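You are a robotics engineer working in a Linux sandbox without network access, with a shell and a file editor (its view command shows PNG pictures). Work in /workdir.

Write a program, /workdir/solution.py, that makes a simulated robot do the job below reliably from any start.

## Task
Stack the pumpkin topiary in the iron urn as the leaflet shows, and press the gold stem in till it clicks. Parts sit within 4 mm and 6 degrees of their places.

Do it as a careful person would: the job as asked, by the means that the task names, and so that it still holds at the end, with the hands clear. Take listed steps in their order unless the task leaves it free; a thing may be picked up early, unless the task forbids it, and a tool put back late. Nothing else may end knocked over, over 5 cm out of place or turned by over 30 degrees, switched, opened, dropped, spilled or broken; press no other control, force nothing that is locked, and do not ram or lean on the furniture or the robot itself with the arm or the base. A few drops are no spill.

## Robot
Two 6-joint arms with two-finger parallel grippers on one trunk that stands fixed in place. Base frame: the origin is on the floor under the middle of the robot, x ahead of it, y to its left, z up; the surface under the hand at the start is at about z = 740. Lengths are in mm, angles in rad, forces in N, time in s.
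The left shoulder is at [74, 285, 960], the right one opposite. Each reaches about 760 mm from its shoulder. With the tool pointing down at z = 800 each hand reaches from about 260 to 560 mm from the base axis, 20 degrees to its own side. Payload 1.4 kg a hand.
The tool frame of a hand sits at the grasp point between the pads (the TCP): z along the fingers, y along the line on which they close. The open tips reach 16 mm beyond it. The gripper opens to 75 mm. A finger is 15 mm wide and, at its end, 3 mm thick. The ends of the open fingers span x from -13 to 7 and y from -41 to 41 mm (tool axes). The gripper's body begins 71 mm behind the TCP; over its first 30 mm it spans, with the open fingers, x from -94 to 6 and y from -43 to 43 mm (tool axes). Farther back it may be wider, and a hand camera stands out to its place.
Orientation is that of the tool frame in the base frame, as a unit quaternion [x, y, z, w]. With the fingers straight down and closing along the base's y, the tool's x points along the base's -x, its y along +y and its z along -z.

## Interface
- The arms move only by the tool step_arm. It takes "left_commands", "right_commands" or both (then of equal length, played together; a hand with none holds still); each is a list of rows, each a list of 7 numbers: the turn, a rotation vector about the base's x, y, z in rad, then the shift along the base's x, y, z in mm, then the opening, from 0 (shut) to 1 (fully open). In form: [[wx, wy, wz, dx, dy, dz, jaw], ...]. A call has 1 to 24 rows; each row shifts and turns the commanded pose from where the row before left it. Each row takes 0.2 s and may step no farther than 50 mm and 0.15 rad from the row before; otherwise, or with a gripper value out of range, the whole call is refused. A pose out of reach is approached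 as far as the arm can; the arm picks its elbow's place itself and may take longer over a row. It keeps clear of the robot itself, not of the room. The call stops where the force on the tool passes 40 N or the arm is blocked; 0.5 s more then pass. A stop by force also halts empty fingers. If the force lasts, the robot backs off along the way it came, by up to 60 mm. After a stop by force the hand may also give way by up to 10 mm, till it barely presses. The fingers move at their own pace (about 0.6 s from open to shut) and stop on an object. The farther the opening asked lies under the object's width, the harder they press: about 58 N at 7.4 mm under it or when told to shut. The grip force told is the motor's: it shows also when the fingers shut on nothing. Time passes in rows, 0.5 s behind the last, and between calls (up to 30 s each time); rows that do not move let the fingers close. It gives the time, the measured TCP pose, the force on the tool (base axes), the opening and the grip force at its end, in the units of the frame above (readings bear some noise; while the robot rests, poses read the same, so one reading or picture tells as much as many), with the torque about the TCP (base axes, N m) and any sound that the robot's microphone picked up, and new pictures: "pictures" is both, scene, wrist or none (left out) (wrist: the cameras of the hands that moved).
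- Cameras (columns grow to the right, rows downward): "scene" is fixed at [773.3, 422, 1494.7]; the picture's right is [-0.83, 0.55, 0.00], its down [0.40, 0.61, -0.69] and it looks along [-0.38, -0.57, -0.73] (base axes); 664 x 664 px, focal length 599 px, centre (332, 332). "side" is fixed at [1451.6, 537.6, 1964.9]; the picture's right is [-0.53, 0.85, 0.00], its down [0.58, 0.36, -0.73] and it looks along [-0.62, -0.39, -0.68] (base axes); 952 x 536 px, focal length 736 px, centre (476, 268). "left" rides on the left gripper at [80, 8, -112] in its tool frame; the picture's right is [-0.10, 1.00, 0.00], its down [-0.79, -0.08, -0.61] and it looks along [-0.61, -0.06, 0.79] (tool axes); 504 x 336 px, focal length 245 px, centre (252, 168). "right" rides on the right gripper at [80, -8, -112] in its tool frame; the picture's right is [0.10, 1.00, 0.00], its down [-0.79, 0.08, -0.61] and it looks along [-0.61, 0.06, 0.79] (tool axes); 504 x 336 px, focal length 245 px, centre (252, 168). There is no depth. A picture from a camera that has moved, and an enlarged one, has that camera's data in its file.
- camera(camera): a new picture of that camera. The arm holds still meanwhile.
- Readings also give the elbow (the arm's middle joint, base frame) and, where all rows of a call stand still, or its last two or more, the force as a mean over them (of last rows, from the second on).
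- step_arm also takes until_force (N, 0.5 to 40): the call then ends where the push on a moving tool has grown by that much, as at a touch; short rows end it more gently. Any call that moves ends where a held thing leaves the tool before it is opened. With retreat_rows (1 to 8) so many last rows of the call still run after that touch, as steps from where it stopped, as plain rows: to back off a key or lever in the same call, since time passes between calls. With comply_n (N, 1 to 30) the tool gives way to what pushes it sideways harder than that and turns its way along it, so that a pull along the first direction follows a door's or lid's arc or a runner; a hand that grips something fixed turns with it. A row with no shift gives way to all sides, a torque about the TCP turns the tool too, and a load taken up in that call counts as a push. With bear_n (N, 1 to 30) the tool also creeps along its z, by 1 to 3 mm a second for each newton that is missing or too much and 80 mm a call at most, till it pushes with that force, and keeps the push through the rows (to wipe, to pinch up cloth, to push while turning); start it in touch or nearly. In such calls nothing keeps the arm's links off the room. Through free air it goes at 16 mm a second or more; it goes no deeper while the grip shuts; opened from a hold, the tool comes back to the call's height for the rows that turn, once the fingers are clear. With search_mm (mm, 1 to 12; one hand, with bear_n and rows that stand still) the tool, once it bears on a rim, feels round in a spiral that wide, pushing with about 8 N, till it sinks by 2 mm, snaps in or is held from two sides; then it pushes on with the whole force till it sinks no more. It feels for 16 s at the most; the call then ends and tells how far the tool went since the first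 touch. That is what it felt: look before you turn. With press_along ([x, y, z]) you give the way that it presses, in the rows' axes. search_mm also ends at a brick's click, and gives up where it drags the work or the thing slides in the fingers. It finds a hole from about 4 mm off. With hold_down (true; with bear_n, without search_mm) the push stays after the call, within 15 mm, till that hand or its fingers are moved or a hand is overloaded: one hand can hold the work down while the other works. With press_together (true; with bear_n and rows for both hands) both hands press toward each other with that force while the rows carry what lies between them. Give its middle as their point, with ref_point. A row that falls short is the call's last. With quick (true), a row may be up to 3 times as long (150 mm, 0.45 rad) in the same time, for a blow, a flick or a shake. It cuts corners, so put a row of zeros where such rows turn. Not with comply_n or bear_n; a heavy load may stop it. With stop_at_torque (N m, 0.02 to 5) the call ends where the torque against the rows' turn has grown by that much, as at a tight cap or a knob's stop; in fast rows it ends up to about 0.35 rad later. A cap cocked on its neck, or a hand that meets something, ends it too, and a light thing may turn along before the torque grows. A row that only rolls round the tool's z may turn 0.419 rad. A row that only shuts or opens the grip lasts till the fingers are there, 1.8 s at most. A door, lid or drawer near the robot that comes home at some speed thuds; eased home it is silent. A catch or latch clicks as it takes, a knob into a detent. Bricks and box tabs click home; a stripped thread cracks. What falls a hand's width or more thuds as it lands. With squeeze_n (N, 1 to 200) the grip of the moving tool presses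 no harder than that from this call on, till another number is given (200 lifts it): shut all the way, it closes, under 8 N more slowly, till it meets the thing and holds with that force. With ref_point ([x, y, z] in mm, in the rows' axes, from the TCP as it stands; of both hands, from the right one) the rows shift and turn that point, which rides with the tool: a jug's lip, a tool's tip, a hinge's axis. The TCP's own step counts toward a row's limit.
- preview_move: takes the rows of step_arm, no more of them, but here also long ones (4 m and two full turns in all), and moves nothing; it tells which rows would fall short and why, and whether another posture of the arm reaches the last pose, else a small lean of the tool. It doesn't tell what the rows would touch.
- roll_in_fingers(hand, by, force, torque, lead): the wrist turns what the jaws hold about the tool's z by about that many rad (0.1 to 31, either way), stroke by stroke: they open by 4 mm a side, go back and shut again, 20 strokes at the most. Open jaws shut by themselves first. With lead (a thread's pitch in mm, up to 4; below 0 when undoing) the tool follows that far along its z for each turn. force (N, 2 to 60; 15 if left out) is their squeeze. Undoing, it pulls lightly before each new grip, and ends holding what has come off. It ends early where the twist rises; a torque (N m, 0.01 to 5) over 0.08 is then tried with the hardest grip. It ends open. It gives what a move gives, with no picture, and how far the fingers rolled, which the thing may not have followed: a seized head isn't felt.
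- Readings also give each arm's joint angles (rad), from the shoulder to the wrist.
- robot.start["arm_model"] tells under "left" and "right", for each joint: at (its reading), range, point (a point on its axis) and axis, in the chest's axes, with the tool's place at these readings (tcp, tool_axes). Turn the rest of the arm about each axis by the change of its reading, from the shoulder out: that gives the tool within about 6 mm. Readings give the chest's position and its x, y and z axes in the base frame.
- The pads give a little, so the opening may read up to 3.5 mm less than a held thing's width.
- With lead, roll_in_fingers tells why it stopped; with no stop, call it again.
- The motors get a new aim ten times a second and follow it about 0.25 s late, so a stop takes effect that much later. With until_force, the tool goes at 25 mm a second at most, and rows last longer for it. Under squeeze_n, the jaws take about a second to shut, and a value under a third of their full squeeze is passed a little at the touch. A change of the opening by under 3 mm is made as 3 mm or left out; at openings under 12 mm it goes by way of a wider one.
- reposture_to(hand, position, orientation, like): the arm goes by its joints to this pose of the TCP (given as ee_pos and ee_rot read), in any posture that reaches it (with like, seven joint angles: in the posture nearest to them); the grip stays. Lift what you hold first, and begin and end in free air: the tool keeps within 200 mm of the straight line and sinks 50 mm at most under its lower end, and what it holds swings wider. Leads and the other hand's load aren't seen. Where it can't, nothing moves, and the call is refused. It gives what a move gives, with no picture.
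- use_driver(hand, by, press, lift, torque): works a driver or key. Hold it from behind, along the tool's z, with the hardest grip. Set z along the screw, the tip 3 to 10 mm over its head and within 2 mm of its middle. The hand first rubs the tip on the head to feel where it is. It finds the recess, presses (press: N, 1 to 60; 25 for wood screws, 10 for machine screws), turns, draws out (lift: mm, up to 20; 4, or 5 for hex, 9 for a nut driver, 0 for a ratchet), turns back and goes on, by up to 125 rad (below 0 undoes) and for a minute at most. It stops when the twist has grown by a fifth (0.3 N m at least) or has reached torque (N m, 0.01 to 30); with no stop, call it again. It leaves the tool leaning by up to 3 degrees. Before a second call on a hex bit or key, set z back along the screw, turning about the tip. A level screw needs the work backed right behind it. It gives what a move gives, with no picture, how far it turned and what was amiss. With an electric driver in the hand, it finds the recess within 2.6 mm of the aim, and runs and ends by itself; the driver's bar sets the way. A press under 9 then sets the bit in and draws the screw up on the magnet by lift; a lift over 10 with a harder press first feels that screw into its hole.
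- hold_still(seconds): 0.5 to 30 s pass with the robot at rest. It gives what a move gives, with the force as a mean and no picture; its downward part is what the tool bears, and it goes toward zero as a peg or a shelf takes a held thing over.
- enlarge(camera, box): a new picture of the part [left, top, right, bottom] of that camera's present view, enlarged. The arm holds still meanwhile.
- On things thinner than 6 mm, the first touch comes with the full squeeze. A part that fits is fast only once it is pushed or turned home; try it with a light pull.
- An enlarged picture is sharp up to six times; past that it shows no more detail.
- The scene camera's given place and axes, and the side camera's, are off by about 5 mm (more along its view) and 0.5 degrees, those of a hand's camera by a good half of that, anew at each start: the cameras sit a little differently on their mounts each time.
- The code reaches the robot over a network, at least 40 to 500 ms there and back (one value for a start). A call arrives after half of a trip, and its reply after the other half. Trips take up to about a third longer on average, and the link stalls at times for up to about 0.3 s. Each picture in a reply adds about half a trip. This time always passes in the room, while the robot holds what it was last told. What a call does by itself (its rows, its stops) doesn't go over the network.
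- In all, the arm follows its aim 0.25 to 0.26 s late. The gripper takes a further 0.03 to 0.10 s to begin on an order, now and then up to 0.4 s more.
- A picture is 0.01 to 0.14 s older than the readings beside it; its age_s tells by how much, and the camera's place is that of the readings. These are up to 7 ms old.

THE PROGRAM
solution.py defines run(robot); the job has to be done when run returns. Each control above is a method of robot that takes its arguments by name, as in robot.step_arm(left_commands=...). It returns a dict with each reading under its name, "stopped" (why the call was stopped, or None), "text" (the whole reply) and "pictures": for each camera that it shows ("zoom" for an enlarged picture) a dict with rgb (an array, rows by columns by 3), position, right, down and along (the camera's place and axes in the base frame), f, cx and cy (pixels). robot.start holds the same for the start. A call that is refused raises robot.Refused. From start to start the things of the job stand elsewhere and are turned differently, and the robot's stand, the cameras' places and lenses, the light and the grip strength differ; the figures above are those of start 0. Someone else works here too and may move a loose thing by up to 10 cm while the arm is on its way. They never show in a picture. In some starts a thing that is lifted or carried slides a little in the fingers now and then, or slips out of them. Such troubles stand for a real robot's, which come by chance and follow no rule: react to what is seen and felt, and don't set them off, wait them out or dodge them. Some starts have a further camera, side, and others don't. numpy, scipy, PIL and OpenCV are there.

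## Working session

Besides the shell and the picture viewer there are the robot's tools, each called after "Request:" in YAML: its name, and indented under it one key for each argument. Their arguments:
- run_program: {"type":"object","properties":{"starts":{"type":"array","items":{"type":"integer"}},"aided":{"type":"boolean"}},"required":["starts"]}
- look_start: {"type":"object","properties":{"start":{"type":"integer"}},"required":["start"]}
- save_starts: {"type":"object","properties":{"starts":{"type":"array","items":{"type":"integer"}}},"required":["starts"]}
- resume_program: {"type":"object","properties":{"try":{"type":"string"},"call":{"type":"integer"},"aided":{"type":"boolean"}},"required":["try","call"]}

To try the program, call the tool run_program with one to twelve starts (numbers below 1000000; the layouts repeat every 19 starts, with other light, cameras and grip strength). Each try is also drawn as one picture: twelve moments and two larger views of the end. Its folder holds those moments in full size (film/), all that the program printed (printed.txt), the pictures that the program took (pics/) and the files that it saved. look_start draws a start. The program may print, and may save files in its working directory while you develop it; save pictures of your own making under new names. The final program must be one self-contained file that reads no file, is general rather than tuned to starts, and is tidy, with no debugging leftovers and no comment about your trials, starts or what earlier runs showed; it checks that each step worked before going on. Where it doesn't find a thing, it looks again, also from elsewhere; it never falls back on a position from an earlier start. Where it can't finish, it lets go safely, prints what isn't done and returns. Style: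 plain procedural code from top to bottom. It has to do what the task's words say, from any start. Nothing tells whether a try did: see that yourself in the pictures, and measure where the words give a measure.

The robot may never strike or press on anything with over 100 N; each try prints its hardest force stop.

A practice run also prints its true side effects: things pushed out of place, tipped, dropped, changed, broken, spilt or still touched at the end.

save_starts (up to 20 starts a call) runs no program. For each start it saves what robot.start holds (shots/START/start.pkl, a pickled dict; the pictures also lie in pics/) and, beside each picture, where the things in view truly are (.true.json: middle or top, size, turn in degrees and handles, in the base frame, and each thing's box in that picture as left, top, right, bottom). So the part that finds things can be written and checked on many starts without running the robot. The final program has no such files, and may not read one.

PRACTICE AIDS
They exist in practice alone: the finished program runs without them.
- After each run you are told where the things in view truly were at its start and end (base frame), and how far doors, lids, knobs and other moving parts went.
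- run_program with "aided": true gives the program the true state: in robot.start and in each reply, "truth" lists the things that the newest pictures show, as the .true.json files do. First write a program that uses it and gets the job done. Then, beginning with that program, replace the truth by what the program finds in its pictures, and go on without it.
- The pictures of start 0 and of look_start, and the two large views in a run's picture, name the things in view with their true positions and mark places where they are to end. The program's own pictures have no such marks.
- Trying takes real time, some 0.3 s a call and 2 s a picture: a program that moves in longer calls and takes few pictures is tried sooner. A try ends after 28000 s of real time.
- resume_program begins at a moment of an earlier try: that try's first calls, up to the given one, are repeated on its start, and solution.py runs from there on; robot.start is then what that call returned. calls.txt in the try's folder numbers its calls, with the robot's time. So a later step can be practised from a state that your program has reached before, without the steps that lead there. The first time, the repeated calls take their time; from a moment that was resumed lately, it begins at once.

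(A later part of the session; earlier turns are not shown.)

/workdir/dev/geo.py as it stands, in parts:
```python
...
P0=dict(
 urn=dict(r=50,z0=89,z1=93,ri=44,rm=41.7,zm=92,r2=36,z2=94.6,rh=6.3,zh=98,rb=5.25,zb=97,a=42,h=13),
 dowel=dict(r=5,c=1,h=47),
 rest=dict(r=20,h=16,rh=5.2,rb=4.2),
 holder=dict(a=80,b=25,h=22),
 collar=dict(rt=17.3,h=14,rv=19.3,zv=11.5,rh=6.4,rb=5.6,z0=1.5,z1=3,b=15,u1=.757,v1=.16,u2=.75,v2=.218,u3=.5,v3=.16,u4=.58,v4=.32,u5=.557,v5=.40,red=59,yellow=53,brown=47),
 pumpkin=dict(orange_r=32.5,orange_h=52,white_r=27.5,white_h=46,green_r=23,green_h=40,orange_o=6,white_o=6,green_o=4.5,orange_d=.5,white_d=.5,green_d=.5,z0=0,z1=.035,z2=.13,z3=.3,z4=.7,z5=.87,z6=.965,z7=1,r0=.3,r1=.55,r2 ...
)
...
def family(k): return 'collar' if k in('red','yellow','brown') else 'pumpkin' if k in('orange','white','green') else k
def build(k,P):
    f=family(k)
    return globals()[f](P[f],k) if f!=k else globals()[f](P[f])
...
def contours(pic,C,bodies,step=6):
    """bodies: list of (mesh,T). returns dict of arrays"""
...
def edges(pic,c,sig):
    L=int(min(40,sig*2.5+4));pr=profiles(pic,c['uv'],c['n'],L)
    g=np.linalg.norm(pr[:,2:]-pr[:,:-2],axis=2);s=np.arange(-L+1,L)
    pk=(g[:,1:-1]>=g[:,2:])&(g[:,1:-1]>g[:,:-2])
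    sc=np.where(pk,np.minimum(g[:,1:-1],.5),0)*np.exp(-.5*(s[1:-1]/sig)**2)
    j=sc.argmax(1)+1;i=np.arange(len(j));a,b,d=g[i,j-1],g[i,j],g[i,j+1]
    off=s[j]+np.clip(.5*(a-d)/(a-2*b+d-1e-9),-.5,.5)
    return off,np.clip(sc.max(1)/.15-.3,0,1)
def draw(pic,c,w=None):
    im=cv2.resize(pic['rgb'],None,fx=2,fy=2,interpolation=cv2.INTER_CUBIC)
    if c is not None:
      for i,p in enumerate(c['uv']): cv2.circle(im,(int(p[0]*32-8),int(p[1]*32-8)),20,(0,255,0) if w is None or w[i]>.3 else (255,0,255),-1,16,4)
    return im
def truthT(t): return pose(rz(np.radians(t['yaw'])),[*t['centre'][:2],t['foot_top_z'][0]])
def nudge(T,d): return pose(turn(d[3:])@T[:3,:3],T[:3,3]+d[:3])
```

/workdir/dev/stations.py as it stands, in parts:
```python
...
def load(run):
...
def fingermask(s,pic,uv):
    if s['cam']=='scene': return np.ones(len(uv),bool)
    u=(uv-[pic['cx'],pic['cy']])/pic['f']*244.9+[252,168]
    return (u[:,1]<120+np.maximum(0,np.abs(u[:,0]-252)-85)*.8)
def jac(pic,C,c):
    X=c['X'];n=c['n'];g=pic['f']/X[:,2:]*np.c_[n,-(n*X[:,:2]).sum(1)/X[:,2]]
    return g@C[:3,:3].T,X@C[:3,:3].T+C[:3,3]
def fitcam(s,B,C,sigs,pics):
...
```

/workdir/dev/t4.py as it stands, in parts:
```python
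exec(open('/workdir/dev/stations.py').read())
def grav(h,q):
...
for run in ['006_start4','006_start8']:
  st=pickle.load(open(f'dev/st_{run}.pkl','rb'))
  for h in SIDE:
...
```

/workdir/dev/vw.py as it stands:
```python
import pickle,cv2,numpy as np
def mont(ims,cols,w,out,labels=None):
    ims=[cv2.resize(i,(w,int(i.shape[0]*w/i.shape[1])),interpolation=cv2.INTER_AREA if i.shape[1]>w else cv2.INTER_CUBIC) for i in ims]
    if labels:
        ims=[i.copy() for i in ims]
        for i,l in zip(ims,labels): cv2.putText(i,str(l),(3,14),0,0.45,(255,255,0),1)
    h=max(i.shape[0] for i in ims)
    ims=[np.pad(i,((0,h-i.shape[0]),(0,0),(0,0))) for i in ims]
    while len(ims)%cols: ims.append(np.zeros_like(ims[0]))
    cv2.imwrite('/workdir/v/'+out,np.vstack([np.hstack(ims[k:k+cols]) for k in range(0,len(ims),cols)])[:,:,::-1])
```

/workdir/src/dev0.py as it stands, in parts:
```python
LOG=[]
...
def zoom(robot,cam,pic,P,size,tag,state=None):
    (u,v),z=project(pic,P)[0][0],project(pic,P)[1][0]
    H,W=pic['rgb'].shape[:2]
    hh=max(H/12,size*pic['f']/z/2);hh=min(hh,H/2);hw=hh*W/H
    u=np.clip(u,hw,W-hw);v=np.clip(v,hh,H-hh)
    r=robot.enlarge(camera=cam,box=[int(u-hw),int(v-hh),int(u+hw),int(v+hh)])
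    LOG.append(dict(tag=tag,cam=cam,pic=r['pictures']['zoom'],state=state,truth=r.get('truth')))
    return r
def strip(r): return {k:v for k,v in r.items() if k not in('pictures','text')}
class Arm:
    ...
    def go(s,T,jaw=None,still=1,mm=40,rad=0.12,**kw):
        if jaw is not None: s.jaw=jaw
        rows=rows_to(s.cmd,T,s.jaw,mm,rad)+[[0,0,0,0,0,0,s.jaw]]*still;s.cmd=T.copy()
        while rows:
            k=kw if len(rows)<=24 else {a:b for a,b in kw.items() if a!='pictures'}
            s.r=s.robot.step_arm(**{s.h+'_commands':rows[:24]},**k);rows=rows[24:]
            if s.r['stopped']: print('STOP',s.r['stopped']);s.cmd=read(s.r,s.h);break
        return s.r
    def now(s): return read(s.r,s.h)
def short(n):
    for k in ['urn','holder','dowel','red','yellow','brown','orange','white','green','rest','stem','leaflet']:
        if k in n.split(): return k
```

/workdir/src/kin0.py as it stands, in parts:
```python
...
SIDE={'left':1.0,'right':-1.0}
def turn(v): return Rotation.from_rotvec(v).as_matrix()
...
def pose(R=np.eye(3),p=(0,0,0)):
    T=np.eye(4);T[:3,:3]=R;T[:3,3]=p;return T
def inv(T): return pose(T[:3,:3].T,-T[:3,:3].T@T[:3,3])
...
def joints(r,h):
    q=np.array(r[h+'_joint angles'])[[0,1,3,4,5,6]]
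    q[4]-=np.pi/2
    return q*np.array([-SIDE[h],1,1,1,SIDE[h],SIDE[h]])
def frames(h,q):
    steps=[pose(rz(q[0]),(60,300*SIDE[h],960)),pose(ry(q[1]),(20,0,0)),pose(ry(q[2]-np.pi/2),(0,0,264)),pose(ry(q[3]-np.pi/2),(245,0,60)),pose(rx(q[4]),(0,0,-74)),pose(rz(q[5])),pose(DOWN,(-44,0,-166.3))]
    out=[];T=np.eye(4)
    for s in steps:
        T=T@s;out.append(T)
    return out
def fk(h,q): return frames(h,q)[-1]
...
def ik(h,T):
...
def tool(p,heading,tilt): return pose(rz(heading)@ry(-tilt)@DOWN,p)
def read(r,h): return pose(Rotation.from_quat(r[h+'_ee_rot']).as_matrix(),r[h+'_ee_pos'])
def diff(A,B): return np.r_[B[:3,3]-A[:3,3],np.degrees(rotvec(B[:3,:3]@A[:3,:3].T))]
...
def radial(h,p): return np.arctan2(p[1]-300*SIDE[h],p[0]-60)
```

```bash
cd /workdir; cat > dev/shape.py <<'E'
exec(open('/workdir/dev/stations.py').read())
import copy,json,os
import scipy.sparse as sp
runs=sys.argv[2:]
P=json.load(open('dev/P.json')) if os.path.exists('dev/P.json') else copy.deepcopy(P0)
for f in P0:
    for k in P0[f]: P.setdefault(f,{}).setdefault(k,P0[f][k])
fixed={('dowel','h'),('pumpkin','z0'),('pumpkin','z7'),('collar','b'),('collar','h'),('pumpkin','r0'),('pumpkin','orange_h'),('pumpkin','white_h'),('pumpkin','green_h'),('urn','r2')}
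keys=[(f,k) for f in P for k in P[f] if (f,k) not in fixed]
sc=np.array([1.0 if abs(P0[f][k])>=1 or k.endswith('_d') else .04 for f,k in keys])
ST=[];objs={}
for run in runs:
    for s in pickle.load(open(f'dev/st_{run}.pkl','rb')):
        if s['cam']=='scene' and s['q']<.3:
            B=[(build(short(t['name']),P),truthT(t)) for t in s['truth']]
            s['C'],s['q'],n=fitcam(s,B,s['C0'],[8,8,6,6,5,5,4,4,3,3,2,2,1.5,1.1,1,1,.7],s['pics']);print('scene',s['q'])
        if s['q']<(.45 if s['cam']!='scene' else .25): continue
        s['objs']=[]
        for t in s['truth']:
            key=(run,short(t['name']),tuple(np.round(np.array(t['centre'])/1.)))
            for o in objs:
                if o[:2]==key[:2] and np.abs(np.array(o[2])-key[2]).max()<3: key=o
            objs.setdefault(key,dict(T=truthT(t),T0=truthT(t),i=len(objs),k=key[1]));s['objs'].append(objs[key])
        s['run']=run;ST.append(s)
n0=len(keys);n1=n0+6*len(objs);N=n1+6*len(ST)
for it,sig in enumerate(eval(sys.argv[1])):
    kinds={o['k'] for o in objs.values()}
    M={k:build(k,P) for k in kinds};D={}
    for k in kinds:
        D[k]=[]
        for j,(f,a) in enumerate(keys):
            if f==family(k):
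                Q=copy.deepcopy(P);Q[f][a]+=sc[j]*.01;d=(build(k,Q)['V']-M[k]['V'])*100
                if np.abs(d).max()>0: D[k].append((j,d))
    H=np.zeros((N,N));b=np.zeros(N);stat={}
    x0=np.array([P[f][k]-P0[f][k] for f,k in keys])/sc
    H[range(n0),range(n0)]+=1;b[:n0]-=x0
    for o in objs.values():
        i=n0+6*o['i']+np.arange(6);pr=1/np.array([.3,.3,.03,2e-3,2e-3,.006 if family(o['k'])!='pumpkin' else .01])**2
        if o['k']=='dowel': pr=1/np.array([.4,.4,.3,.01,.01,.001])**2
        d=diff(o['T0'],o['T']);d[3:]=np.radians(d[3:]);H[i,i]+=pr;b[i]-=pr*d
    for si,s in enumerate(ST):
        ci=n1+6*si+np.arange(6);C=s['C']
        pr=1/np.array([20,20,20,.1,.1,.1] if s['cam']!='scene' else [5,5,5,.01,.01,.01])**2
        d=diff(s['C0'],C);d[3:]=np.radians(d[3:]);H[ci,ci]+=pr;b[ci]-=pr*d
        tot=good=0
        for pic in s['pics']:
            c=contours(pic,C,[(M[o['k']],o['T']) for o in s['objs']],5)
            if c is None: continue
            k=fingermask(s,pic,c['uv']);c={a:v[k] for a,v in c.items()}
            if not k.any(): continue
            sg=np.maximum(sig*pic['f']/c['X'][:,2],1.2)
            L=sg.max();off,w=edges(pic,c,float(np.median(sg)));g,Xw=jac(pic,C,c)
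            w2=w/(1+(2*off/sg)**2)/(sg**2*2);tot+=len(w);good+=(w*np.exp(-off**2/2)).sum()
            for bi in np.unique(c['body']):
                o=s['objs'][bi];m=c['body']==bi;T=o['T'];gl=g[m]@T[:3,:3];A,B_,ww=c['A'][m],c['B'][m],c['w'][m,None]
                J=np.c_[-g[m],-np.cross(Xw[m]-C[:3,3],g[m]),g[m],np.cross(Xw[m]-T[:3,3],g[m]),np.array([((d[A]*(1-ww)+d[B_]*ww)*gl).sum(1) for j,d in D[o['k']]]).T]
                idx=np.r_[ci,n0+6*o['i']+np.arange(6),[j for j,d in D[o['k']]]]
                H[np.ix_(idx,idx)]+=J.T@(J*w2[m,None]);b[idx]+=J.T@(w2*off)[m]
                if pic['f']>500: stat.setdefault(o['k'],[]).append(np.abs(off*c['X'][:,2]/pic['f'])[m&(w>.5)])
        s['q']=good/max(tot,1)
    x=np.linalg.solve(H,b)
    for j,(f,k) in enumerate(keys): P[f][k]+=x[j]*sc[j]
    for o in objs.values(): o['T']=nudge(o['T'],x[n0+6*o['i']:][:6])
    for si,s in enumerate(ST): s['C']=nudge(s['C'],x[n1+6*si:][:6])
    print(it,{k:round(float(np.median(np.concatenate(v))),3) for k,v in sorted(stat.items())},flush=True)
Cv=np.linalg.inv(H)
for si,s in enumerate(ST):
    i=n1+6*si+np.arange(6);s['info']=H[np.ix_(i,i)]
    for p in s['pics']: p.pop('feat',None)
json.dump(P,open('dev/P.json','w'))
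for f in P: print(f,{k:round(float(v),3) for k,v in P[f].items()})
pickle.dump(ST,open('dev/ST.pkl','wb'))
E
rm -f dev/P.json; time python3 dev/shape.py "[1.5,1.5,1.2,1,1,.8,.8,.6,.6,.5,.4,.4]" 006_start4 006_start8
```

```text
scene 0.05354412238317563
0 {'brown': 0.55, 'dowel': 0.209, 'green': 0.289, 'holder': 0.111, 'orange': 0.357, 'red': 0.424, 'rest': 0.079, 'urn': 0.451, 'white': 0.364, 'yellow': 0.444}
1 {'brown': 0.202, 'dowel': 0.105, 'green': 0.21, 'holder': 0.076, 'orange': 0.289, 'red': 0.201, 'rest': 0.085, 'urn': 0.296, 'white': 0.213, 'yellow': 0.207}
2 {'brown': 0.175, 'dowel': 0.086, 'green': 0.173, 'holder': 0.074, 'orange': 0.259, 'red': 0.153, 'rest': 0.087, 'urn': 0.242, 'white': 0.181, 'yellow': 0.141}
3 {'brown': 0.174, 'dowel': 0.081, 'green': 0.147, 'holder': 0.071, 'orange': 0.245, 'red': 0.142, 'rest': 0.082, 'urn': 0.201, 'white': 0.167, 'yellow': 0.137}
4 {'brown': 0.159, 'dowel': 0.08, 'green': 0.145, 'holder': 0.066, 'orange': 0.238, 'red': 0.138, 'rest': 0.079, 'urn': 0.201, 'white': 0.163, 'yellow': 0.128}
5 {'brown': 0.146, 'dowel': 0.078, 'green': 0.141, 'holder': 0.066, 'orange': 0.23, 'red': 0.145, 'rest': 0.077, 'urn': 0.173, 'white': 0.147, 'yellow': 0.123}
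6 {'brown': 0.143, 'dowel': 0.078, 'green': 0.135, 'holder': 0.062, 'orange': 0.219, 'red': 0.142, 'rest': 0.073, 'urn': 0.16, 'white': 0.138, 'yellow': 0.126}
7 {'brown': 0.133, 'dowel': 0.076, 'green': 0.131, 'holder': 0.061, 'orange': 0.201, 'red': 0.139, 'rest': 0.072, 'urn': 0.148, 'white': 0.127, 'yellow': 0.125}
8 {'brown': 0.122, 'dowel': 0.077, 'green': 0.121, 'holder': 0.056, 'orange': 0.204, 'red': 0.138, 'rest': 0.064, 'urn': 0.135, 'white': 0.122, 'yellow': 0.111}
9 {'brown': 0.123, 'dowel': 0.076, 'green': 0.125, 'holder': 0.055, 'orange': 0.199, 'red': 0.135, 'rest': 0.062, 'urn': 0.132, 'white': 0.112, 'yellow': 0.112}
10 {'brown': 0.11, 'dowel': 0.074, 'green': 0.11, 'holder': 0.054, 'orange': 0.193, 'red': 0.138, 'rest': 0.058, 'urn': 0.12, 'white': 0.106, 'yellow': 0.104}
11 {'brown': 0.105, 'dowel': 0.073, 'green': 0.101, 'holder': 0.049, 'orange': 0.177, 'red': 0.135, 'rest': 0.055, 'urn': 0.114, 'white': 0.107, 'yellow': 0.097}
urn {'r': 49.822, 'z0': 89.509, 'z1': 92.645, 'ri': 44.0, 'rm': 41.595, 'zm': 93.453, 'r2': 36.0, 'z2': 95.87, 'rh': 5.997, 'zh': 97.759, 'rb': 5.047, 'zb': 96.833, 'a': 41.737, 'h': 14.648}
dowel {'r': 4.903, 'c': 1.732, 'h': 47.0}
rest {'r': 20.052, 'h': 15.733, 'rh': 3.92, 'rb': 4.036}
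holder {'a': 79.695, 'b': 24.771, 'h': 21.63}
collar {'rt': 16.474, 'h': 14.0, 'rv': 18.157, 'zv': 11.999, 'rh': 5.912, 'rb': 5.594, 'z0': 2.351, 'z1': 2.705, 'b': 15.0, 'u1': 0.752, 'v1': 0.126, 'u2': 0.745, 'v2': 0.22, 'u3': 0.471, 'v3': 0.135, 'u4': 0.576, 'v4': 0.309, 'u5': 0.531, 'v5': 0.386, 'red': 59.019, 'yellow': 53.059, 'brown': 46.674}
pumpkin {'orange_r': 32.506, 'orange_h': 52.0, 'white_r': 28.046, 'white_h': 46.0, 'green_r': 23.42, 'green_h': 40.0, 'orange_o': 5.263, 'white_o': 5.343, 'green_o': 3.828, 'orange_d': 0.6, 'white_d': 0.749, 'green_d': 0.71, 'z0': 0.0, 'z1': 0.02, 'z2': 0.117, 'z3': 0.28, 'z4': 0.698, 'z5': 0.86, 'z6': 0.977, 'z7': 1.0, 'r0': 0.3, 'r1': 0.556, 'r2': 0.777, 'r3': 0.934, 'r4': 0.947, 'r5': 0.801, 'r6': 0.558, 'r7': 0.305, 'd1': 0.013, 'd2': 0.042, 'd3': 0.089, 'dz': -0.031, 'ph': -0.022}
real	0m14.777s
user	0m27.964s
sys	0m0.450s
```

```bash
cd /workdir; cat > dev/t5.py <<'E'
exec(open('/workdir/dev/stations.py').read())
import json
P=json.load(open('dev/P.json'));ST=pickle.load(open('dev/ST.pkl','rb'))
ims=[]
for si,pi in eval(sys.argv[1]):
    s=ST[si];pic=s['pics'][pi]
    B=[(build(o['k'],P),o['T']) for o in s['objs']]
    c=contours(pic,s['C'],B,7);off,w=edges(pic,c,1.5)
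    im=draw(pic,c,w*np.exp(-off**2/2));
    if s['cam']=='scene': im=im[220:-220]
    ims.append(im)
mont(ims,3,640,'a.png')
E
python3 dev/t5.py "[(0,0),(0,2),(0,4),(2,1),(7,1),(8,1),(5,1),(16,1),(25,1)]"
```

```text
(no output)
```

View /workdir/v/a.png

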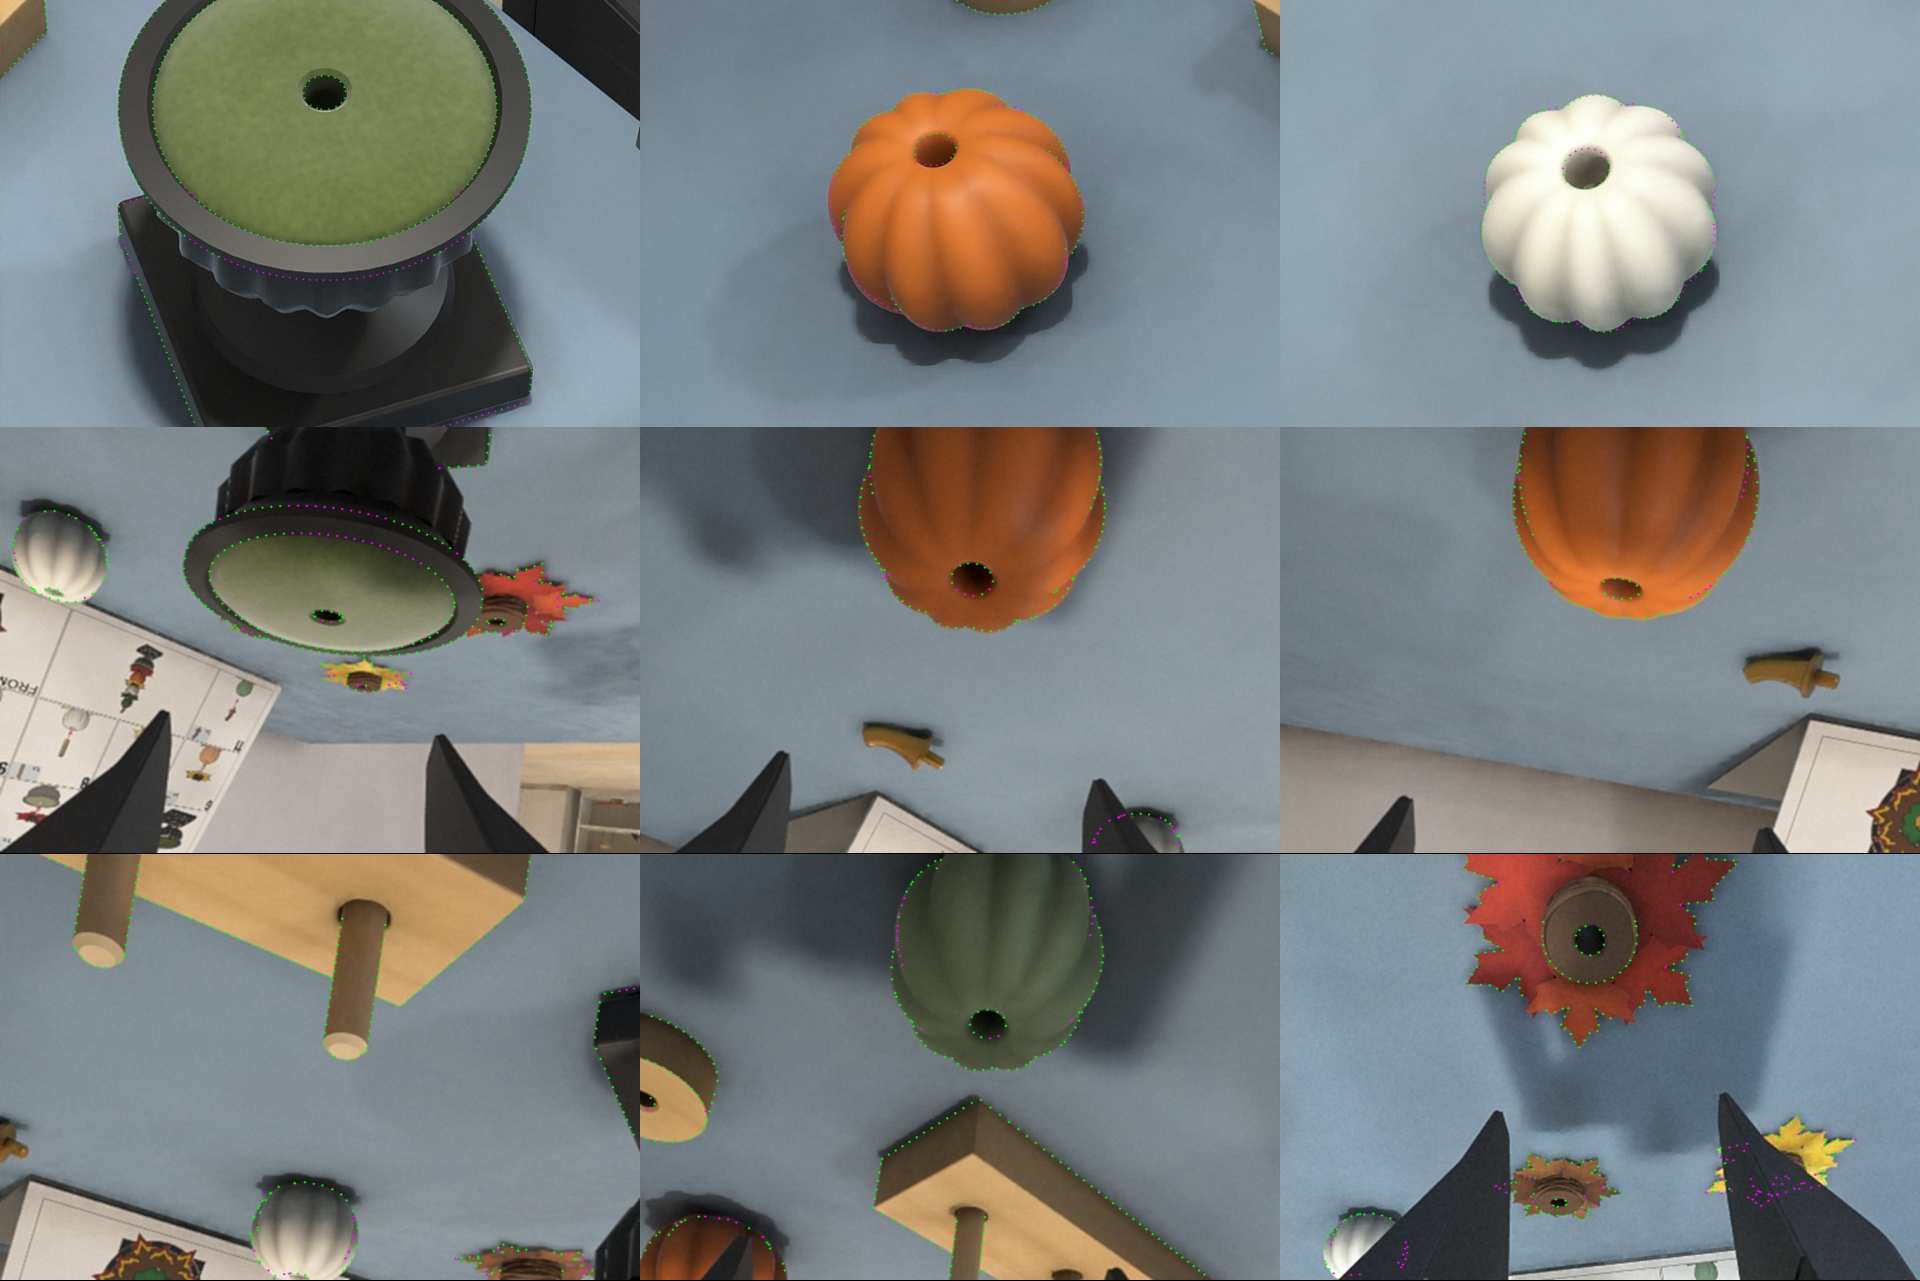

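```bash
cd /workdir; cat > dev/t6.py <<'E'
exec(open('/workdir/dev/stations.py').read())
ST=pickle.load(open('dev/ST.pkl','rb'))
for run in sorted({s['run'] for s in ST}):
  for h in SIDE:
    print(run,h)
    for s in ST:
        if s['run']==run and s['cam']==h and s['q']>.6:
            T=read(s['state'],h);Tt=s['C']@inv(s['C0'])@T;q=joints(s['state'],h)
            d=diff(T,Tt);sd=np.sqrt(np.diag(np.linalg.inv(s['info'])))
            print(T[:3,3].round(),np.degrees(q).round(),'dp',d[:3].round(1),'dw tool',(T[:3,:3].T@d[3:]).round(1),sd[:3].max().round(1))
E
python3 dev/t6.py
```

```text
006_start4 left
[340.  99. 909.] [-36.  17. 101.  51.  -0.   0.] dp [0.8 0.6 0.8] dw tool [-0.9 -1.2  5.7] 0.4
[327. 113. 899.] [-38.  -2. 128.  25.  13.  22.] dp [-3.6  0.5  1.5] dw tool [-0.6 -1.7  5.9] 0.2
[294. 147. 900.] [-24. -25. 153.   7. -21. -20.] dp [-0.3  1.6  1.3] dw tool [-1.2 -1.2  6.8] 0.2
[384. 313. 828.] [  2.  19. 118.  31.  -0.  -0.] dp [-4.6  0.2  3.6] dw tool [-0.1 -1.7  5.8] 1.3
[365. 317. 818.] [ -1.   5. 143.   3.  13.  23.] dp [-6.7 -1.4  3.3] dw tool [ 0.3 -1.6  5.2] 0.9
[316. 323. 872.] [ 16. -27. 161.   1. -22. -21.] dp [-4.5  1.7  2.3] dw tool [-0.9 -1.6  6.1] 0.5
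[558. 414. 829.] [13. 59. 50. 58. -1. -1.] dp [-5.1  0.2  3. ] dw tool [-0.2 -1.4  6.1] 1.3
[539. 414. 818.] [11. 38. 94. 17. 13. 21.] dp [-8.3 -0.9  2.8] dw tool [ 0.6 -1.1  5.2] 0.9
[489. 411. 873.] [ 20.  16. 124.  -8. -18. -17.] dp [-5.7  0.7  3.5] dw tool [-0.5 -1.2  5.9] 1.2
[551. 100. 851.] [-25.  43.  78.  28.  13.  21.] dp [-3.5  0.3  1.4] dw tool [-0.3 -1.1  5.9] 2.6
[509. 125. 874.] [-17.  23. 114.  -5. -17. -16.] dp [-1.6  2.   2.6] dw tool [-0.9 -1.   6.6] 1.9
[553. 249. 829.] [-6. 55. 58. 54. -1. -1.] dp [-3.   0.2  2.9] dw tool [-0.5 -1.5  6. ] 1.4
[533. 256. 818.] [ -8.  35. 100.  15.  13.  21.] dp [-6.2  0.3  2.9] dw tool [ 0.  -1.6  5.5] 0.6
[486. 268. 872.] [  1.  13. 128.  -9. -18. -17.] dp [-3.3  2.1  3.7] dw tool [-0.8 -1.1  6.2] 1.7
006_start4 right
[320. 124. 900.] [56. 34. 81. 36. 12. 21.] dp [ 3.3 -4.   1.5] dw tool [ 1.9  1.  -4.2] 0.4
[288.  89. 897.] [ 65.  15. 118.   1. -17. -16.] dp [-2.6 -6.1  0.6] dw tool [ 1.7 -0.5 -4.4] 0.3
[354.  -3. 866.] [45. 34. 85. 49. -0. -0.] dp [-0.3 -1.4  3.1] dw tool [ 2.3  0.4 -4.4] 0.7
[337. -15. 855.] [ 43.  17. 117.  17.  13.  22.] dp [ 1.1 -3.9  1.8] dw tool [ 1.7  0.5 -4. ] 0.4
[299. -44. 872.] [ 54.  -2. 144.  -8. -19. -18.] dp [-4.3 -5.6  2.2] dw tool [ 1.6 -0.7 -4.3] 0.3
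[ 510. -138.  865.] [20. 50. 58. 60. -0. -0.] dp [-1.9 -2.   2.5] dw tool [ 1.6  0.1 -4. ] 1.7
[ 489. -141.  855.] [ 18.  29. 100.  22.  12.  21.] dp [-3.  -2.2  2.5] dw tool [ 1.8  0.1 -4.3] 1.2
[ 443. -150.  872.] [ 27.  10. 131.  -8. -18. -16.] dp [-7.4 -2.4  2.5] dw tool [ 1.5 -0.9 -4.3] 2.0
[367. -62. 865.] [38. 28. 95. 45. -1. -0.] dp [-0.7 -3.9  4.1] dw tool [ 2.2 -0.4 -4. ] 0.5
[347. -70. 856.] [ 36.  11. 124.  15.  12.  22.] dp [-0.5 -4.8  2.7] dw tool [ 1.8  0.1 -4.4] 0.5
[306. -94. 872.] [ 48.  -9. 150.  -7. -20. -19.] dp [-4.8 -5.4  2.5] dw tool [ 1.6 -0.8 -4.2] 0.3
[ 377. -119.  865.] [ 30.  23. 102.  43.  -0.  -0.] dp [-2.6 -2.2  4.5] dw tool [ 2.  -0.4 -4.3] 0.6
[ 356. -127.  854.] [ 27.   7. 131.  14.  13.  22.] dp [-1.6 -4.1  3.1] dw tool [ 1.7  0.5 -4.4] 0.6
[ 312. -143.  872.] [ 41. -15. 155.  -5. -21. -19.] dp [-5.8 -4.5  2.6] dw tool [ 1.5 -0.9 -4.2] 0.3
[ 316. -204.  852.] [ 21.   6. 128.  34.  -1.  -0.] dp [-2.1 -1.7  5. ] dw tool [ 2.3 -0.1 -4.3] 0.6
[ 296. -207.  843.] [ 17. -12. 151.  12.  14.  24.] dp [-1.2 -4.3  3.9] dw tool [ 1.7  0.9 -4.3] 0.5
[ 265. -214.  870.] [ 27. -37. 162.  13.  -7.  -5.] dp [-4.4 -3.9  3.5] dw tool [ 1.7 -0.2 -4.2] 0.4
[588. -51. 873.] [26. 46. 72. 20. -4. -2.] dp [-6.9 -0.8 -1. ] dw tool [ 1.4 -0.1 -3.5] 11.0
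[ 460. -221.  830.] [ 9. 41. 83. 52.  9. 14.] dp [-1.6 -2.5  3.7] dw tool [ 2.   0.5 -4.3] 1.8
[ 438. -222.  819.] [  8.  25. 112.  24.  19.  38.] dp [-1.5 -3.   3.7] dw tool [ 1.5  1.1 -4.3] 0.8
[ 388. -224.  871.] [ 15.  -4. 143.  -1.  -5.  -3.] dp [-7.  -3.5  3.5] dw tool [ 1.6 -0.4 -4.1] 0.6
006_start8 left
[376.  11. 911.] [-43.  35.  74.  60.   0.   0.] dp [ 0.5 14.1  0.8] dw tool [ 0.2  3.5 -3.7] 0.3
[362.  28. 897.] [-45.  16. 108.  28.  13.  22.] dp [ 0.5 13.8 -4.4] dw tool [-1.2  3.3 -2.6] 0.2
[332.  65. 898.] [-34.  -4. 139.  -0. -18. -17.] dp [-2.3 13.5 -8.8] dw tool [ 1.2  2.9 -4.5] 0.3
[420. 193. 827.] [-16.  29. 103.  36.  -0.   0.] dp [-3.4  5.   2.3] dw tool [ 0.8  3.3 -3.8] 0.7
[400. 206. 818.] [-19.  14. 132.   5.  13.  22.] dp [-2.4  5.5 -3.4] dw tool [-0.7  3.3 -3.1] 0.5
[356. 228. 872.] [ -5. -13. 153.  -6. -21. -19.] dp [-4.2  2.5 -8.4] dw tool [ 1.6  2.5 -5. ] 0.5
[367. 477. 816.] [ 27.  15. 131.   5.  13.  22.] dp [  2.4 -10.2  -5.7] dw tool [-0.6  4.3 -3.6] 1.1
[591.  90. 851.] [-24.  56.  54.  40.  12.  21.] dp [-2.   6.2 -4.9] dw tool [-2.   2.9 -1.5] 1.8
[552. 113. 876.] [-17.  32. 100.   3. -16. -15.] dp [-3.3  7.4 -8.1] dw tool [ 1.5  3.2 -4.7] 0.6
[582. 298. 819.] [-2. 45. 81. 24. 12. 21.] dp [-2.  -0.4 -4.3] dw tool [-0.5  4.3 -3.2] 1.4
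[534. 308. 873.] [  6.  22. 115.  -4. -17. -16.] dp [-4.2 -1.  -8.5] dw tool [ 1.6  3.  -5.1] 1.5
006_start8 right
[372.  50. 907.] [48. 47. 55. 67. -0. -0.] dp [ 10.5 -14.4  -6.5] dw tool [3.2 4.4 0.4] 1.2
[355.  40. 896.] [47. 25. 96. 31. 12. 21.] dp [ 10.5  -9.7 -10.7] dw tool [ 0.8  4.4 -2.2] 0.6
[347. -71. 866.] [ 39.  23. 102.  43.  -0.  -0.] dp [ 8.3 -9.5 -5.5] dw tool [-0.1  4.1 -6.8] 0.7
[330. -83. 856.] [ 35.   7. 129.  15.  13.  23.] dp [ 8.5 -6.5 -9. ] dw tool [-1.6  3.6 -5.7] 0.6
[ 288. -105.  872.] [ 49. -14. 154.  -5. -21. -19.] dp [ 12.3 -11.4 -13.3] dw tool [ 1.2  4.2 -8.7] 0.3
[ 622. -146.  843.] [13. 63. 42. 47. 12. 21.] dp [  0.9  -1.6 -11.7] dw tool [-1.9  4.2 -5.9] 0.9
[ 361. -131.  868.] [ 29.  19. 107.  42.  -0.  -0.] dp [ 7.1 -8.5 -4.4] dw tool [ 0.   4.1 -6.4] 0.5
[ 341. -137.  856.] [ 26.   3. 134.  14.  13.  23.] dp [ 7.3 -4.  -8.7] dw tool [-1.8  3.7 -5.8] 0.4
[ 374. -188.  865.] [ 20.  17. 111.  40.  -0.  -0.] dp [ 4.4 -4.3 -4.1] dw tool [-0.1  4.1 -6.7] 0.6
[ 354. -193.  856.] [ 16.   0. 137.  14.  13.  23.] dp [ 6.3 -1.5 -8.2] dw tool [-1.7  3.8 -5.8] 0.5
[535.  23. 837.] [32. 58. 53. 41. 12. 21.] dp [  8.2  -9.7 -11.9] dw tool [-1.7  4.4 -5.6] 0.5
[494.   5. 875.] [ 39.  32.  98.   2. -16. -15.] dp [ 10.8 -11.2 -15. ] dw tool [ 1.   4.4 -8.4] 0.6
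[295. -98. 843.] [ 41.  15. 120.  34.  -0.  -0.] dp [ 10.5 -10.7  -5.3] dw tool [ 0.1  4.4 -6.5] 0.6
[ 278. -110.  832.] [ 37.  -1. 145.   7.  13.  23.] dp [ 9.  -6.6 -8.9] dw tool [-1.5  4.  -6. ] 0.7
[ 236. -135.  872.] [ 55. -33. 163.   5. -23. -22.] dp [ 13.4 -12.4 -13.2] dw tool [ 1.3  4.  -8.8] 0.6
[ 442. -226.  830.] [11. 31. 99. 38. -0.  0.] dp [ 3.7 -1.1 -3.4] dw tool [ 0.2  4.5 -6.8] 1.3
[ 420. -228.  819.] [  8.  16. 129.   6.  13.  23.] dp [ 5.2  1.  -7.8] dw tool [-1.8  3.9 -5.9] 0.5
```

```bash
cd /workdir; cat > dev/t4.py <<'E'
exec(open('/workdir/dev/stations.py').read())
def grav(h,q):
    F=frames(h,q);ax=[2,1,1,1,0,2]
    masses=[(1,[0,0,132],1.2),(2,[122,0,40],1.0),(3,[0,0,-50],.45),(4,[0,0,-30],.4),(5,[-5,0,-80],.7)]
    t=np.zeros(6)
    for l,c,m in masses:
        p=F[l][:3,:3]@c+F[l][:3,3]
        for j in range(l+1): t[j]+=F[j][:3,ax[j]]@np.cross(p-F[j][:3,3],[0,0,-9.81e-3*m])
    return t
ST=pickle.load(open('dev/ST.pkl','rb'))
for run in sorted({s['run'] for s in ST}):
  for h in SIDE:
    S=[s for s in ST if s['run']==run and s['cam']==h and s['q']>.62]
    Q=[ik(h,read(s['state'],h)) for s in S]
    Q=[q if q is not None else joints(s['state'],h) for q,s in zip(Q,S)]
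    G=[grav(h,q) for q in Q]
    W=[np.linalg.cholesky(np.linalg.inv(np.linalg.inv(s['info'])*4+np.diag([.4,.4,.4,.002,.002,.002])**2)).T for s in S]
    for mode in sys.argv[1:]:
        def res(x,full=False):
            out=[];o2=[]
            for s,q,g,w in zip(S,Q,G,W):
                dq=x[:6]*.05
                if 'sag' in mode: dq=dq+x[12:18]*g*.01
                if 'gain' in mode: dq=dq+x[18:24]*(q-np.mean(Q,0))*.02
                if 'lash' in mode: dq=dq+x[36:42]*np.tanh(g/.05)*.01
                T=fk(h,q+dq)
                if 'tool' in mode: T=T@nudge(np.eye(4),x[24:30]*[5,5,5,.03,.03,.03])
                if 'base' in mode: T=nudge(pose(np.eye(3),[60,300*SIDE[h],960]),x[30:36]*np.r_[20,20,20,[.01*('rot' in mode)]*3])@pose(np.eye(3),[-60,-300*SIDE[h],-960])@T
                C=T@inv(fk(h,q))@s['C0']@nudge(np.eye(4),x[6:12]*[2,2,2,.005,.005,.005])
                d=diff(C,s['C']);out.append(d);o2.append(w@np.r_[d[:3],np.radians(d[3:])])
            out=np.array(out)
            return (out,np.array(o2)) if full else np.r_[np.ravel(o2),x]
        r=least_squares(res,np.zeros(42),loss='soft_l1',f_scale=2);x=r.x;o,o2=res(x,True)
        print(run,h,mode,len(S),'chi %.2f'%np.sqrt((o2**2).mean()),'med',np.median(np.abs(o),0)*1.48,'\n    off',np.degrees(x[:6]*.05),'mount',x[6:12]*[2,2,2,.29,.29,.29],*[(k,x[a:a+6]) for k,a in dict(sag=12,gain=18,tool=24,base=30,lash=36).items() if k in mode])
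E
python3 dev/t4.py base base+sag+lash base+rot base+gain+rot+tool+sag+lash | sed 's/array//g'
```

```text
006_start4 left base 14 chi 1.21 med [0.86 0.64 0.68 0.65 0.28 0.14] 
    off [ 0.16 -0.15  1.23 -2.05  0.13 -5.86] mount [-1.52 -2.89 -4.04 -0.5   0.23  0.34] ('base', ([-0.1 , -0.26,  0.27,  0.  ,  0.  ,  0.  ]))
006_start4 left base+sag+lash 14 chi 1.08 med [0.84 0.93 0.54 0.6  0.31 0.16] 
    off [ 0.16 -1.02  0.53 -1.83  0.29 -5.89] mount [-0.63 -1.03 -4.26 -0.18  0.11  0.17] ('sag', ([-0.  ,  0.08,  0.32, -0.36,  0.17,  0.  ])) ('base', ([-0.08, -0.31,  0.11,  0.  ,  0.  , -0.  ])) ('lash', ([ 0.  , -0.07,  0.04, -0.12, -0.15,  0.01]))
006_start4 left base+rot 14 chi 0.71 med [0.48 0.7  0.54 0.17 0.28 0.1 ] 
    off [ 0.15  1.16  0.62 -1.8   0.07 -5.88] mount [-0.66 -1.6  -4.36 -0.26  0.11  0.18] ('base', ([-0.23, -0.25,  0.06, -0.04, -2.34,  0.01]))
006_start4 left base+gain+rot+tool+sag+lash 14 chi 0.53 med [0.58 0.33 0.51 0.11 0.08 0.09] 
    off [ 0.15 -0.18  0.51 -0.87  0.19 -4.64] mount [ 0.18  0.12 -0.34 -0.03 -0.01  0.03] ('sag', ([ 0.  ,  0.19,  0.07, -0.08,  0.15,  0.  ])) ('gain', ([ 0.06, -0.4 ,  0.  , -0.04, -0.8 ,  0.49])) ('tool', ([ 0.12,  0.22, -0.42, -0.05, -0.45,  0.74])) ('base', ([-0.19, -0.29, -0.03, -0.01, -2.27,  0.01])) ('lash', ([-0.  , -0.01,  0.04, -0.06, -0.07,  0.02]))
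006_start4 right base 21 chi 0.95 med [0.54 1.   0.87 0.25 0.2  0.14] 
    off [ 0.68  0.27  0.85 -0.88 -1.74  3.64] mount [ 0.13  1.02 -6.42 -0.32 -0.34 -0.31] ('base', ([0.04, 0.18, 0.18, 0.  , 0.  , 0.  ]))
006_start4 right base+sag+lash 21 chi 0.85 med [0.51 0.82 1.14 0.2  0.15 0.11] 
    off [ 0.6  -0.4   0.26 -0.58 -1.74  3.7 ] mount [ 0.11  1.3  -5.32 -0.36 -0.34 -0.31] ('sag', ([-0.  ,  0.06,  0.23,  0.16, -0.11,  0.01])) ('base', ([ 0.03,  0.2 ,  0.11,  0.  , -0.  , -0.  ])) ('lash', ([ 0.  , -0.03,  0.02, -0.03,  0.24,  0.29]))
006_start4 right base+rot 21 chi 0.85 med [0.63 1.06 0.83 0.25 0.15 0.1 ] 
    off [ 0.56  0.48  0.76 -0.86 -1.59  3.59] mount [-0.39  1.42 -6.05 -0.15 -0.24 -0.19] ('base', ([-0.03,  0.19,  0.13, -0.14, -0.79,  0.04]))
006_start4 right base+gain+rot+tool+sag+lash 21 chi 0.68 med [0.39 0.71 0.81 0.2  0.22 0.11] 
    off [ 0.48  0.92  0.42 -0.8  -1.57  2.85] mount [-0.29  0.37 -0.67 -0.03 -0.   -0.02] ('sag', ([-0.  , -0.2 ,  0.15,  0.37,  0.13,  0.02])) ('gain', ([-0.17,  0.52, -0.3 , -0.02, -0.13,  0.07])) ('tool', ([ 0.12, -0.34, -1.11,  0.16, -0.22, -0.46])) ('base', ([-0.05,  0.22,  0.06, -0.34, -0.54,  0.03])) ('lash', ([ 0.  ,  0.06,  0.03, -0.03,  0.16,  0.3 ]))
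006_start8 left base 11 chi 1.27 med [0.76 0.6  0.43 0.46 0.41 0.11] 
    off [ 0.26 -0.16  1.35  2.79 -1.01  3.49] mount [-1.72  0.02 -3.79 -0.44  0.24  0.23] ('base', ([0.93, 0.18, 0.13, 0.  , 0.  , 0.  ]))
006_start8 left base+sag+lash 11 chi 1.06 med [0.43 1.03 0.55 0.47 0.24 0.14] 
    off [ 0.32 -1.64  1.27  2.7  -0.89  3.49] mount [-1.25  0.67 -3.57 -0.04  0.15  0.14] ('sag', ([ 0.  ,  0.14,  0.12,  0.31, -0.03, -0.  ])) ('base', ([ 0.95,  0.12, -0.04,  0.  , -0.  , -0.  ])) ('lash', ([-0.  , -0.11,  0.09,  0.17, -0.17, -0.02]))
006_start8 left base+rot 11 chi 0.88 med [0.45 0.57 0.71 0.22 0.26 0.12] 
    off [ 0.3   0.98  0.74  3.09 -0.88  3.42] mount [-1.33  0.94 -3.4  -0.24  0.06  0.07] ('base', ([ 0.79,  0.22, -0.01, -0.63, -1.85,  0.02]))
006_start8 left base+gain+rot+tool+sag+lash 11 chi 0.60 med [0.29 0.33 0.3  0.05 0.04 0.11] 
    off [ 0.36 -0.1   0.55  2.71 -0.91  2.61] mount [-0.2   0.05 -0.38  0.    0.   -0.02] ('sag', ([ 0.  ,  0.05,  0.22,  0.5 ,  0.02, -0.  ])) ('gain', ([ 0.09,  0.28,  0.01, -0.02, -0.14, -0.05])) ('tool', ([ 0.29, -0.24, -0.41, -0.07,  0.09, -0.45])) ('base', ([ 0.84,  0.17, -0.08, -0.64, -1.84,  0.02])) ('lash', ([ 0.  , -0.01,  0.04,  0.17, -0.2 , -0.01]))
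006_start8 right base 17 chi 2.36 med [0.68 1.51 1.13 0.32 0.35 0.25] 
    off [-0.09  0.57 -0.01  4.37  0.49  6.65] mount [ 2.26  1.37  1.61 -0.23 -0.36 -0.57] ('base', ([ 1.03,  0.14, -0.1 ,  0.  ,  0.  ,  0.  ]))
006_start8 right base+sag+lash 17 chi 2.12 med [0.78 0.66 0.76 0.14 0.23 0.22] 
    off [-0.22 -0.94 -0.63  4.21  0.26  6.86] mount [ 1.7   1.37  3.52 -0.1  -0.16 -0.3 ] ('sag', ([0.  , 0.12, 0.43, 0.47, 0.34, 0.  ])) ('base', ([ 1.04,  0.23, -0.16,  0.  , -0.  ,  0.  ])) ('lash', ([ 0.  , -0.07, -0.04,  0.24,  0.12,  0.01]))
006_start8 right base+rot 17 chi 2.27 med [0.75 1.41 0.98 0.4  0.39 0.24] 
    off [-0.13  1.11 -0.08  4.27  0.68  6.59] mount [ 1.53  1.44  1.44 -0.15 -0.21 -0.34] ('base', ([ 0.97,  0.17, -0.13, -0.22, -1.29, -0.01]))
006_start8 right base+gain+rot+tool+sag+lash 17 chi 1.81 med [0.66 0.48 0.49 0.19 0.26 0.15] 
    off [-0.31  1.24 -0.3   3.82  0.53  5.3 ] mount [-0.14  0.26  0.47 -0.02  0.01 -0.03] ('sag', ([ 0.  , -0.25,  0.2 ,  1.61,  0.19, -0.  ])) ('gain', ([-0.52,  1.28, -0.03,  0.52, -1.2 , -0.05])) ('tool', ([-0.64, -0.07,  0.29,  0.07, -0.13, -0.87])) ('base', ([ 0.91,  0.25, -0.16, -0.64, -0.96, -0.02])) ('lash', ([-0.  ,  0.08, -0.02,  0.22, -0.27, -0.  ]))
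```

```bash
cd /workdir; cat > src/cal4.py <<'E'
CAL={'left':([0.15,1.16,0.62,-1.8,0.07,-5.88],[-4.6,-5,1.2,-.0004,-.0234,0]),'right':([0.56,0.48,0.76,-0.86,-1.59,3.59],[-.6,3.8,2.6,-.0014,-.0079,.0004])}
def true_of(h,T):
    o,b=CAL[h];S=np.array([60,300*SIDE[h],960.])
    return pose(turn(b[3:]),S+b[:3])@pose(np.eye(3),-S)@fk(h,ik(h,T)+np.radians(o))
def read_of(h,T):
    R=T.copy()
    for i in range(4): R=R@inv(true_of(h,R))@T
    return R
def up(T,dz): U=T.copy();U[:3,3]+=dz if np.ndim(dz) else [0,0,dz];return U
OUT=open('out.txt','a')
def say(*a): print(*a,file=OUT,flush=True)
def settle(a,T,n=3,**kw):
    R=read_of(a.h,T);a.go(R,**kw)
    for i in range(n):
        d=diff(a.now(),R)
        if np.abs(d[:3]).max()<.6: break
        a.go(up(a.cmd,d[:3]))
    return diff(a.now(),R)
def thing(robot,k,near=None,snap=None):
    r=robot.camera(camera='side');ts=[t for t in r['truth'] if short(t['name'])==k]
    if not ts: r=robot.camera(camera='scene');ts=[t for t in r['truth'] if short(t['name'])==k]
    if near is not None: ts.sort(key=lambda t:np.linalg.norm(np.array(t['centre'])-near))
    return ts[0]
def show(t): return '%s %s yaw %s tilt %s'%(short(t['name']),t['centre'],t['yaw'],t['tilt'])
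def info(a): r=a.r;h=a.h;return 't %.1f tcp %s F %s open %s grip %s stop %s'%(r['time'],true_of(h,a.now())[:3,3].round(1),r[h+'_ft_force'],r[h+'_opening'],r[h+'_grip_force'],r['stopped'])
def extra(r): return [l for l in r['text'].split('\n') if not l.startswith(('left_','right_','chest','time','right joints','left joints'))]
E
cat > exp/e3.py <<'E'
def run(robot):
    A={h:Arm(robot,h) for h in SIDE}
    home={h:tool([250,330*SIDE[h],1040],-0.5*SIDE[h],0.7) for h in SIDE}
    home['right']=tool([300,-230,1000],1.1,0.8);home['left']=tool([280,400,1000],-1.2,0.8)
    for h in SIDE: A[h].go(home[h])
    urn=np.array([317,115,838.])
    def snap(a,tag,P):
        o='left' if a.h=='right' else 'right'
        r=robot.camera(camera=a.h);LOG.append(dict(tag='full',what=tag,cam=a.h,pic=r['pictures'][a.h],state=strip(a.r),truth=r['truth']))
        zoom(robot,a.h,r['pictures'][a.h],a.now()[:3,3]-[0,0,15],90,tag,strip(a.r))
        zoom(robot,'scene',robot.start['pictures']['scene'],P,100,tag,strip(a.r))
    top=838
    steps=[('dowel','right',[342,-80,769],8,47),('red','left',None,-2,14),('orange','right',None,22,52),('dowel','right',[333,-25,769],8,47),('yellow','left',None,-2,14),('white','left',None,19,46),('dowel','right',[350,-134,769],8,47),('brown','left',None,-2,14),('green','right',None,16,40)]
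    for k,h,near,below,H in steps:
        a=A[h];t=thing(robot,k,near);tilt=0.5
        if k in('brown','green'): tilt=0.65
        c=np.array([*t['centre'][:2],t['foot_top_z'][1]-below])
        if below<0: c[2]=740+3.5+16*np.cos(tilt)+7*np.sin(tilt)
        G=tool(c,radial(h,c),tilt)
        a.go(read_of(h,up(G,120)),1 if k!='dowel' else .5)
        settle(a,up(G,25),0);e=settle(a,G,mm=10)
        say(k,'at grasp',e,info(a));a.go(a.cmd,0,still=8,squeeze_n=30);say('  shut',info(a),show(thing(robot,k,c)))
        a.go(read_of(h,up(G,40)),mm=10);t=thing(robot,k,c+[0,0,30]);say('  lifted',info(a),show(t))
        snap(a,k+' lifted',c+[0,0,40])
        grip=c[2]-(t['centre'][2]-40-H/2)
        tip=top if k=='dowel' else dtop
        p=np.array([*urn[:2],tip+grip+6]);Pp=tool(p,radial(h,p),tilt)
        U=up(G,40);U[2,3]=p[2]+40;a.go(read_of(h,U));a.go(read_of(h,up(Pp,40)));e=settle(a,Pp,mm=10)
        t=thing(robot,k,p);say('  over',e,info(a),show(t))
        d=urn-t['centre'];d[2]=0;Pp=up(Pp,d);e=settle(a,Pp);t=thing(robot,k,p);say('  over',e,info(a),show(t))
        snap(a,k+' over',p-[0,0,grip])
        for i in range(12):
            a.go(up(a.cmd,-4));t=thing(robot,k,p);say('    down',a.cmd[2,3].round(1),info(a),show(t),extra(a.r))
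            if a.r[h+'_ft_force'][2]>6: break
        snap(a,k+' down',p-[0,0,grip])
        a.go(up(a.cmd,4));a.go(a.cmd,min(1,(a.r[h+'_opening']+20)/75),still=4);a.go(a.cmd@pose(np.eye(3),[0,0,-40]),mm=10)
        t=thing(robot,k,p);say('  end',show(t),show(thing(robot,'urn')))
        if k=='dowel': dtop=t['centre'][2]+23.5
        else: top=t['centre'][2]+H/2
        snap(a,k+' end',p-[0,0,grip])
        a.go(up(home[h],max(0,top+60-1000)),1)
        pickle.dump(LOG,open('log.pkl','wb'))
E
cat src/kin0.py src/dev0.py src/cal4.py exp/e3.py > solution.py
```

```text
(no output)
```

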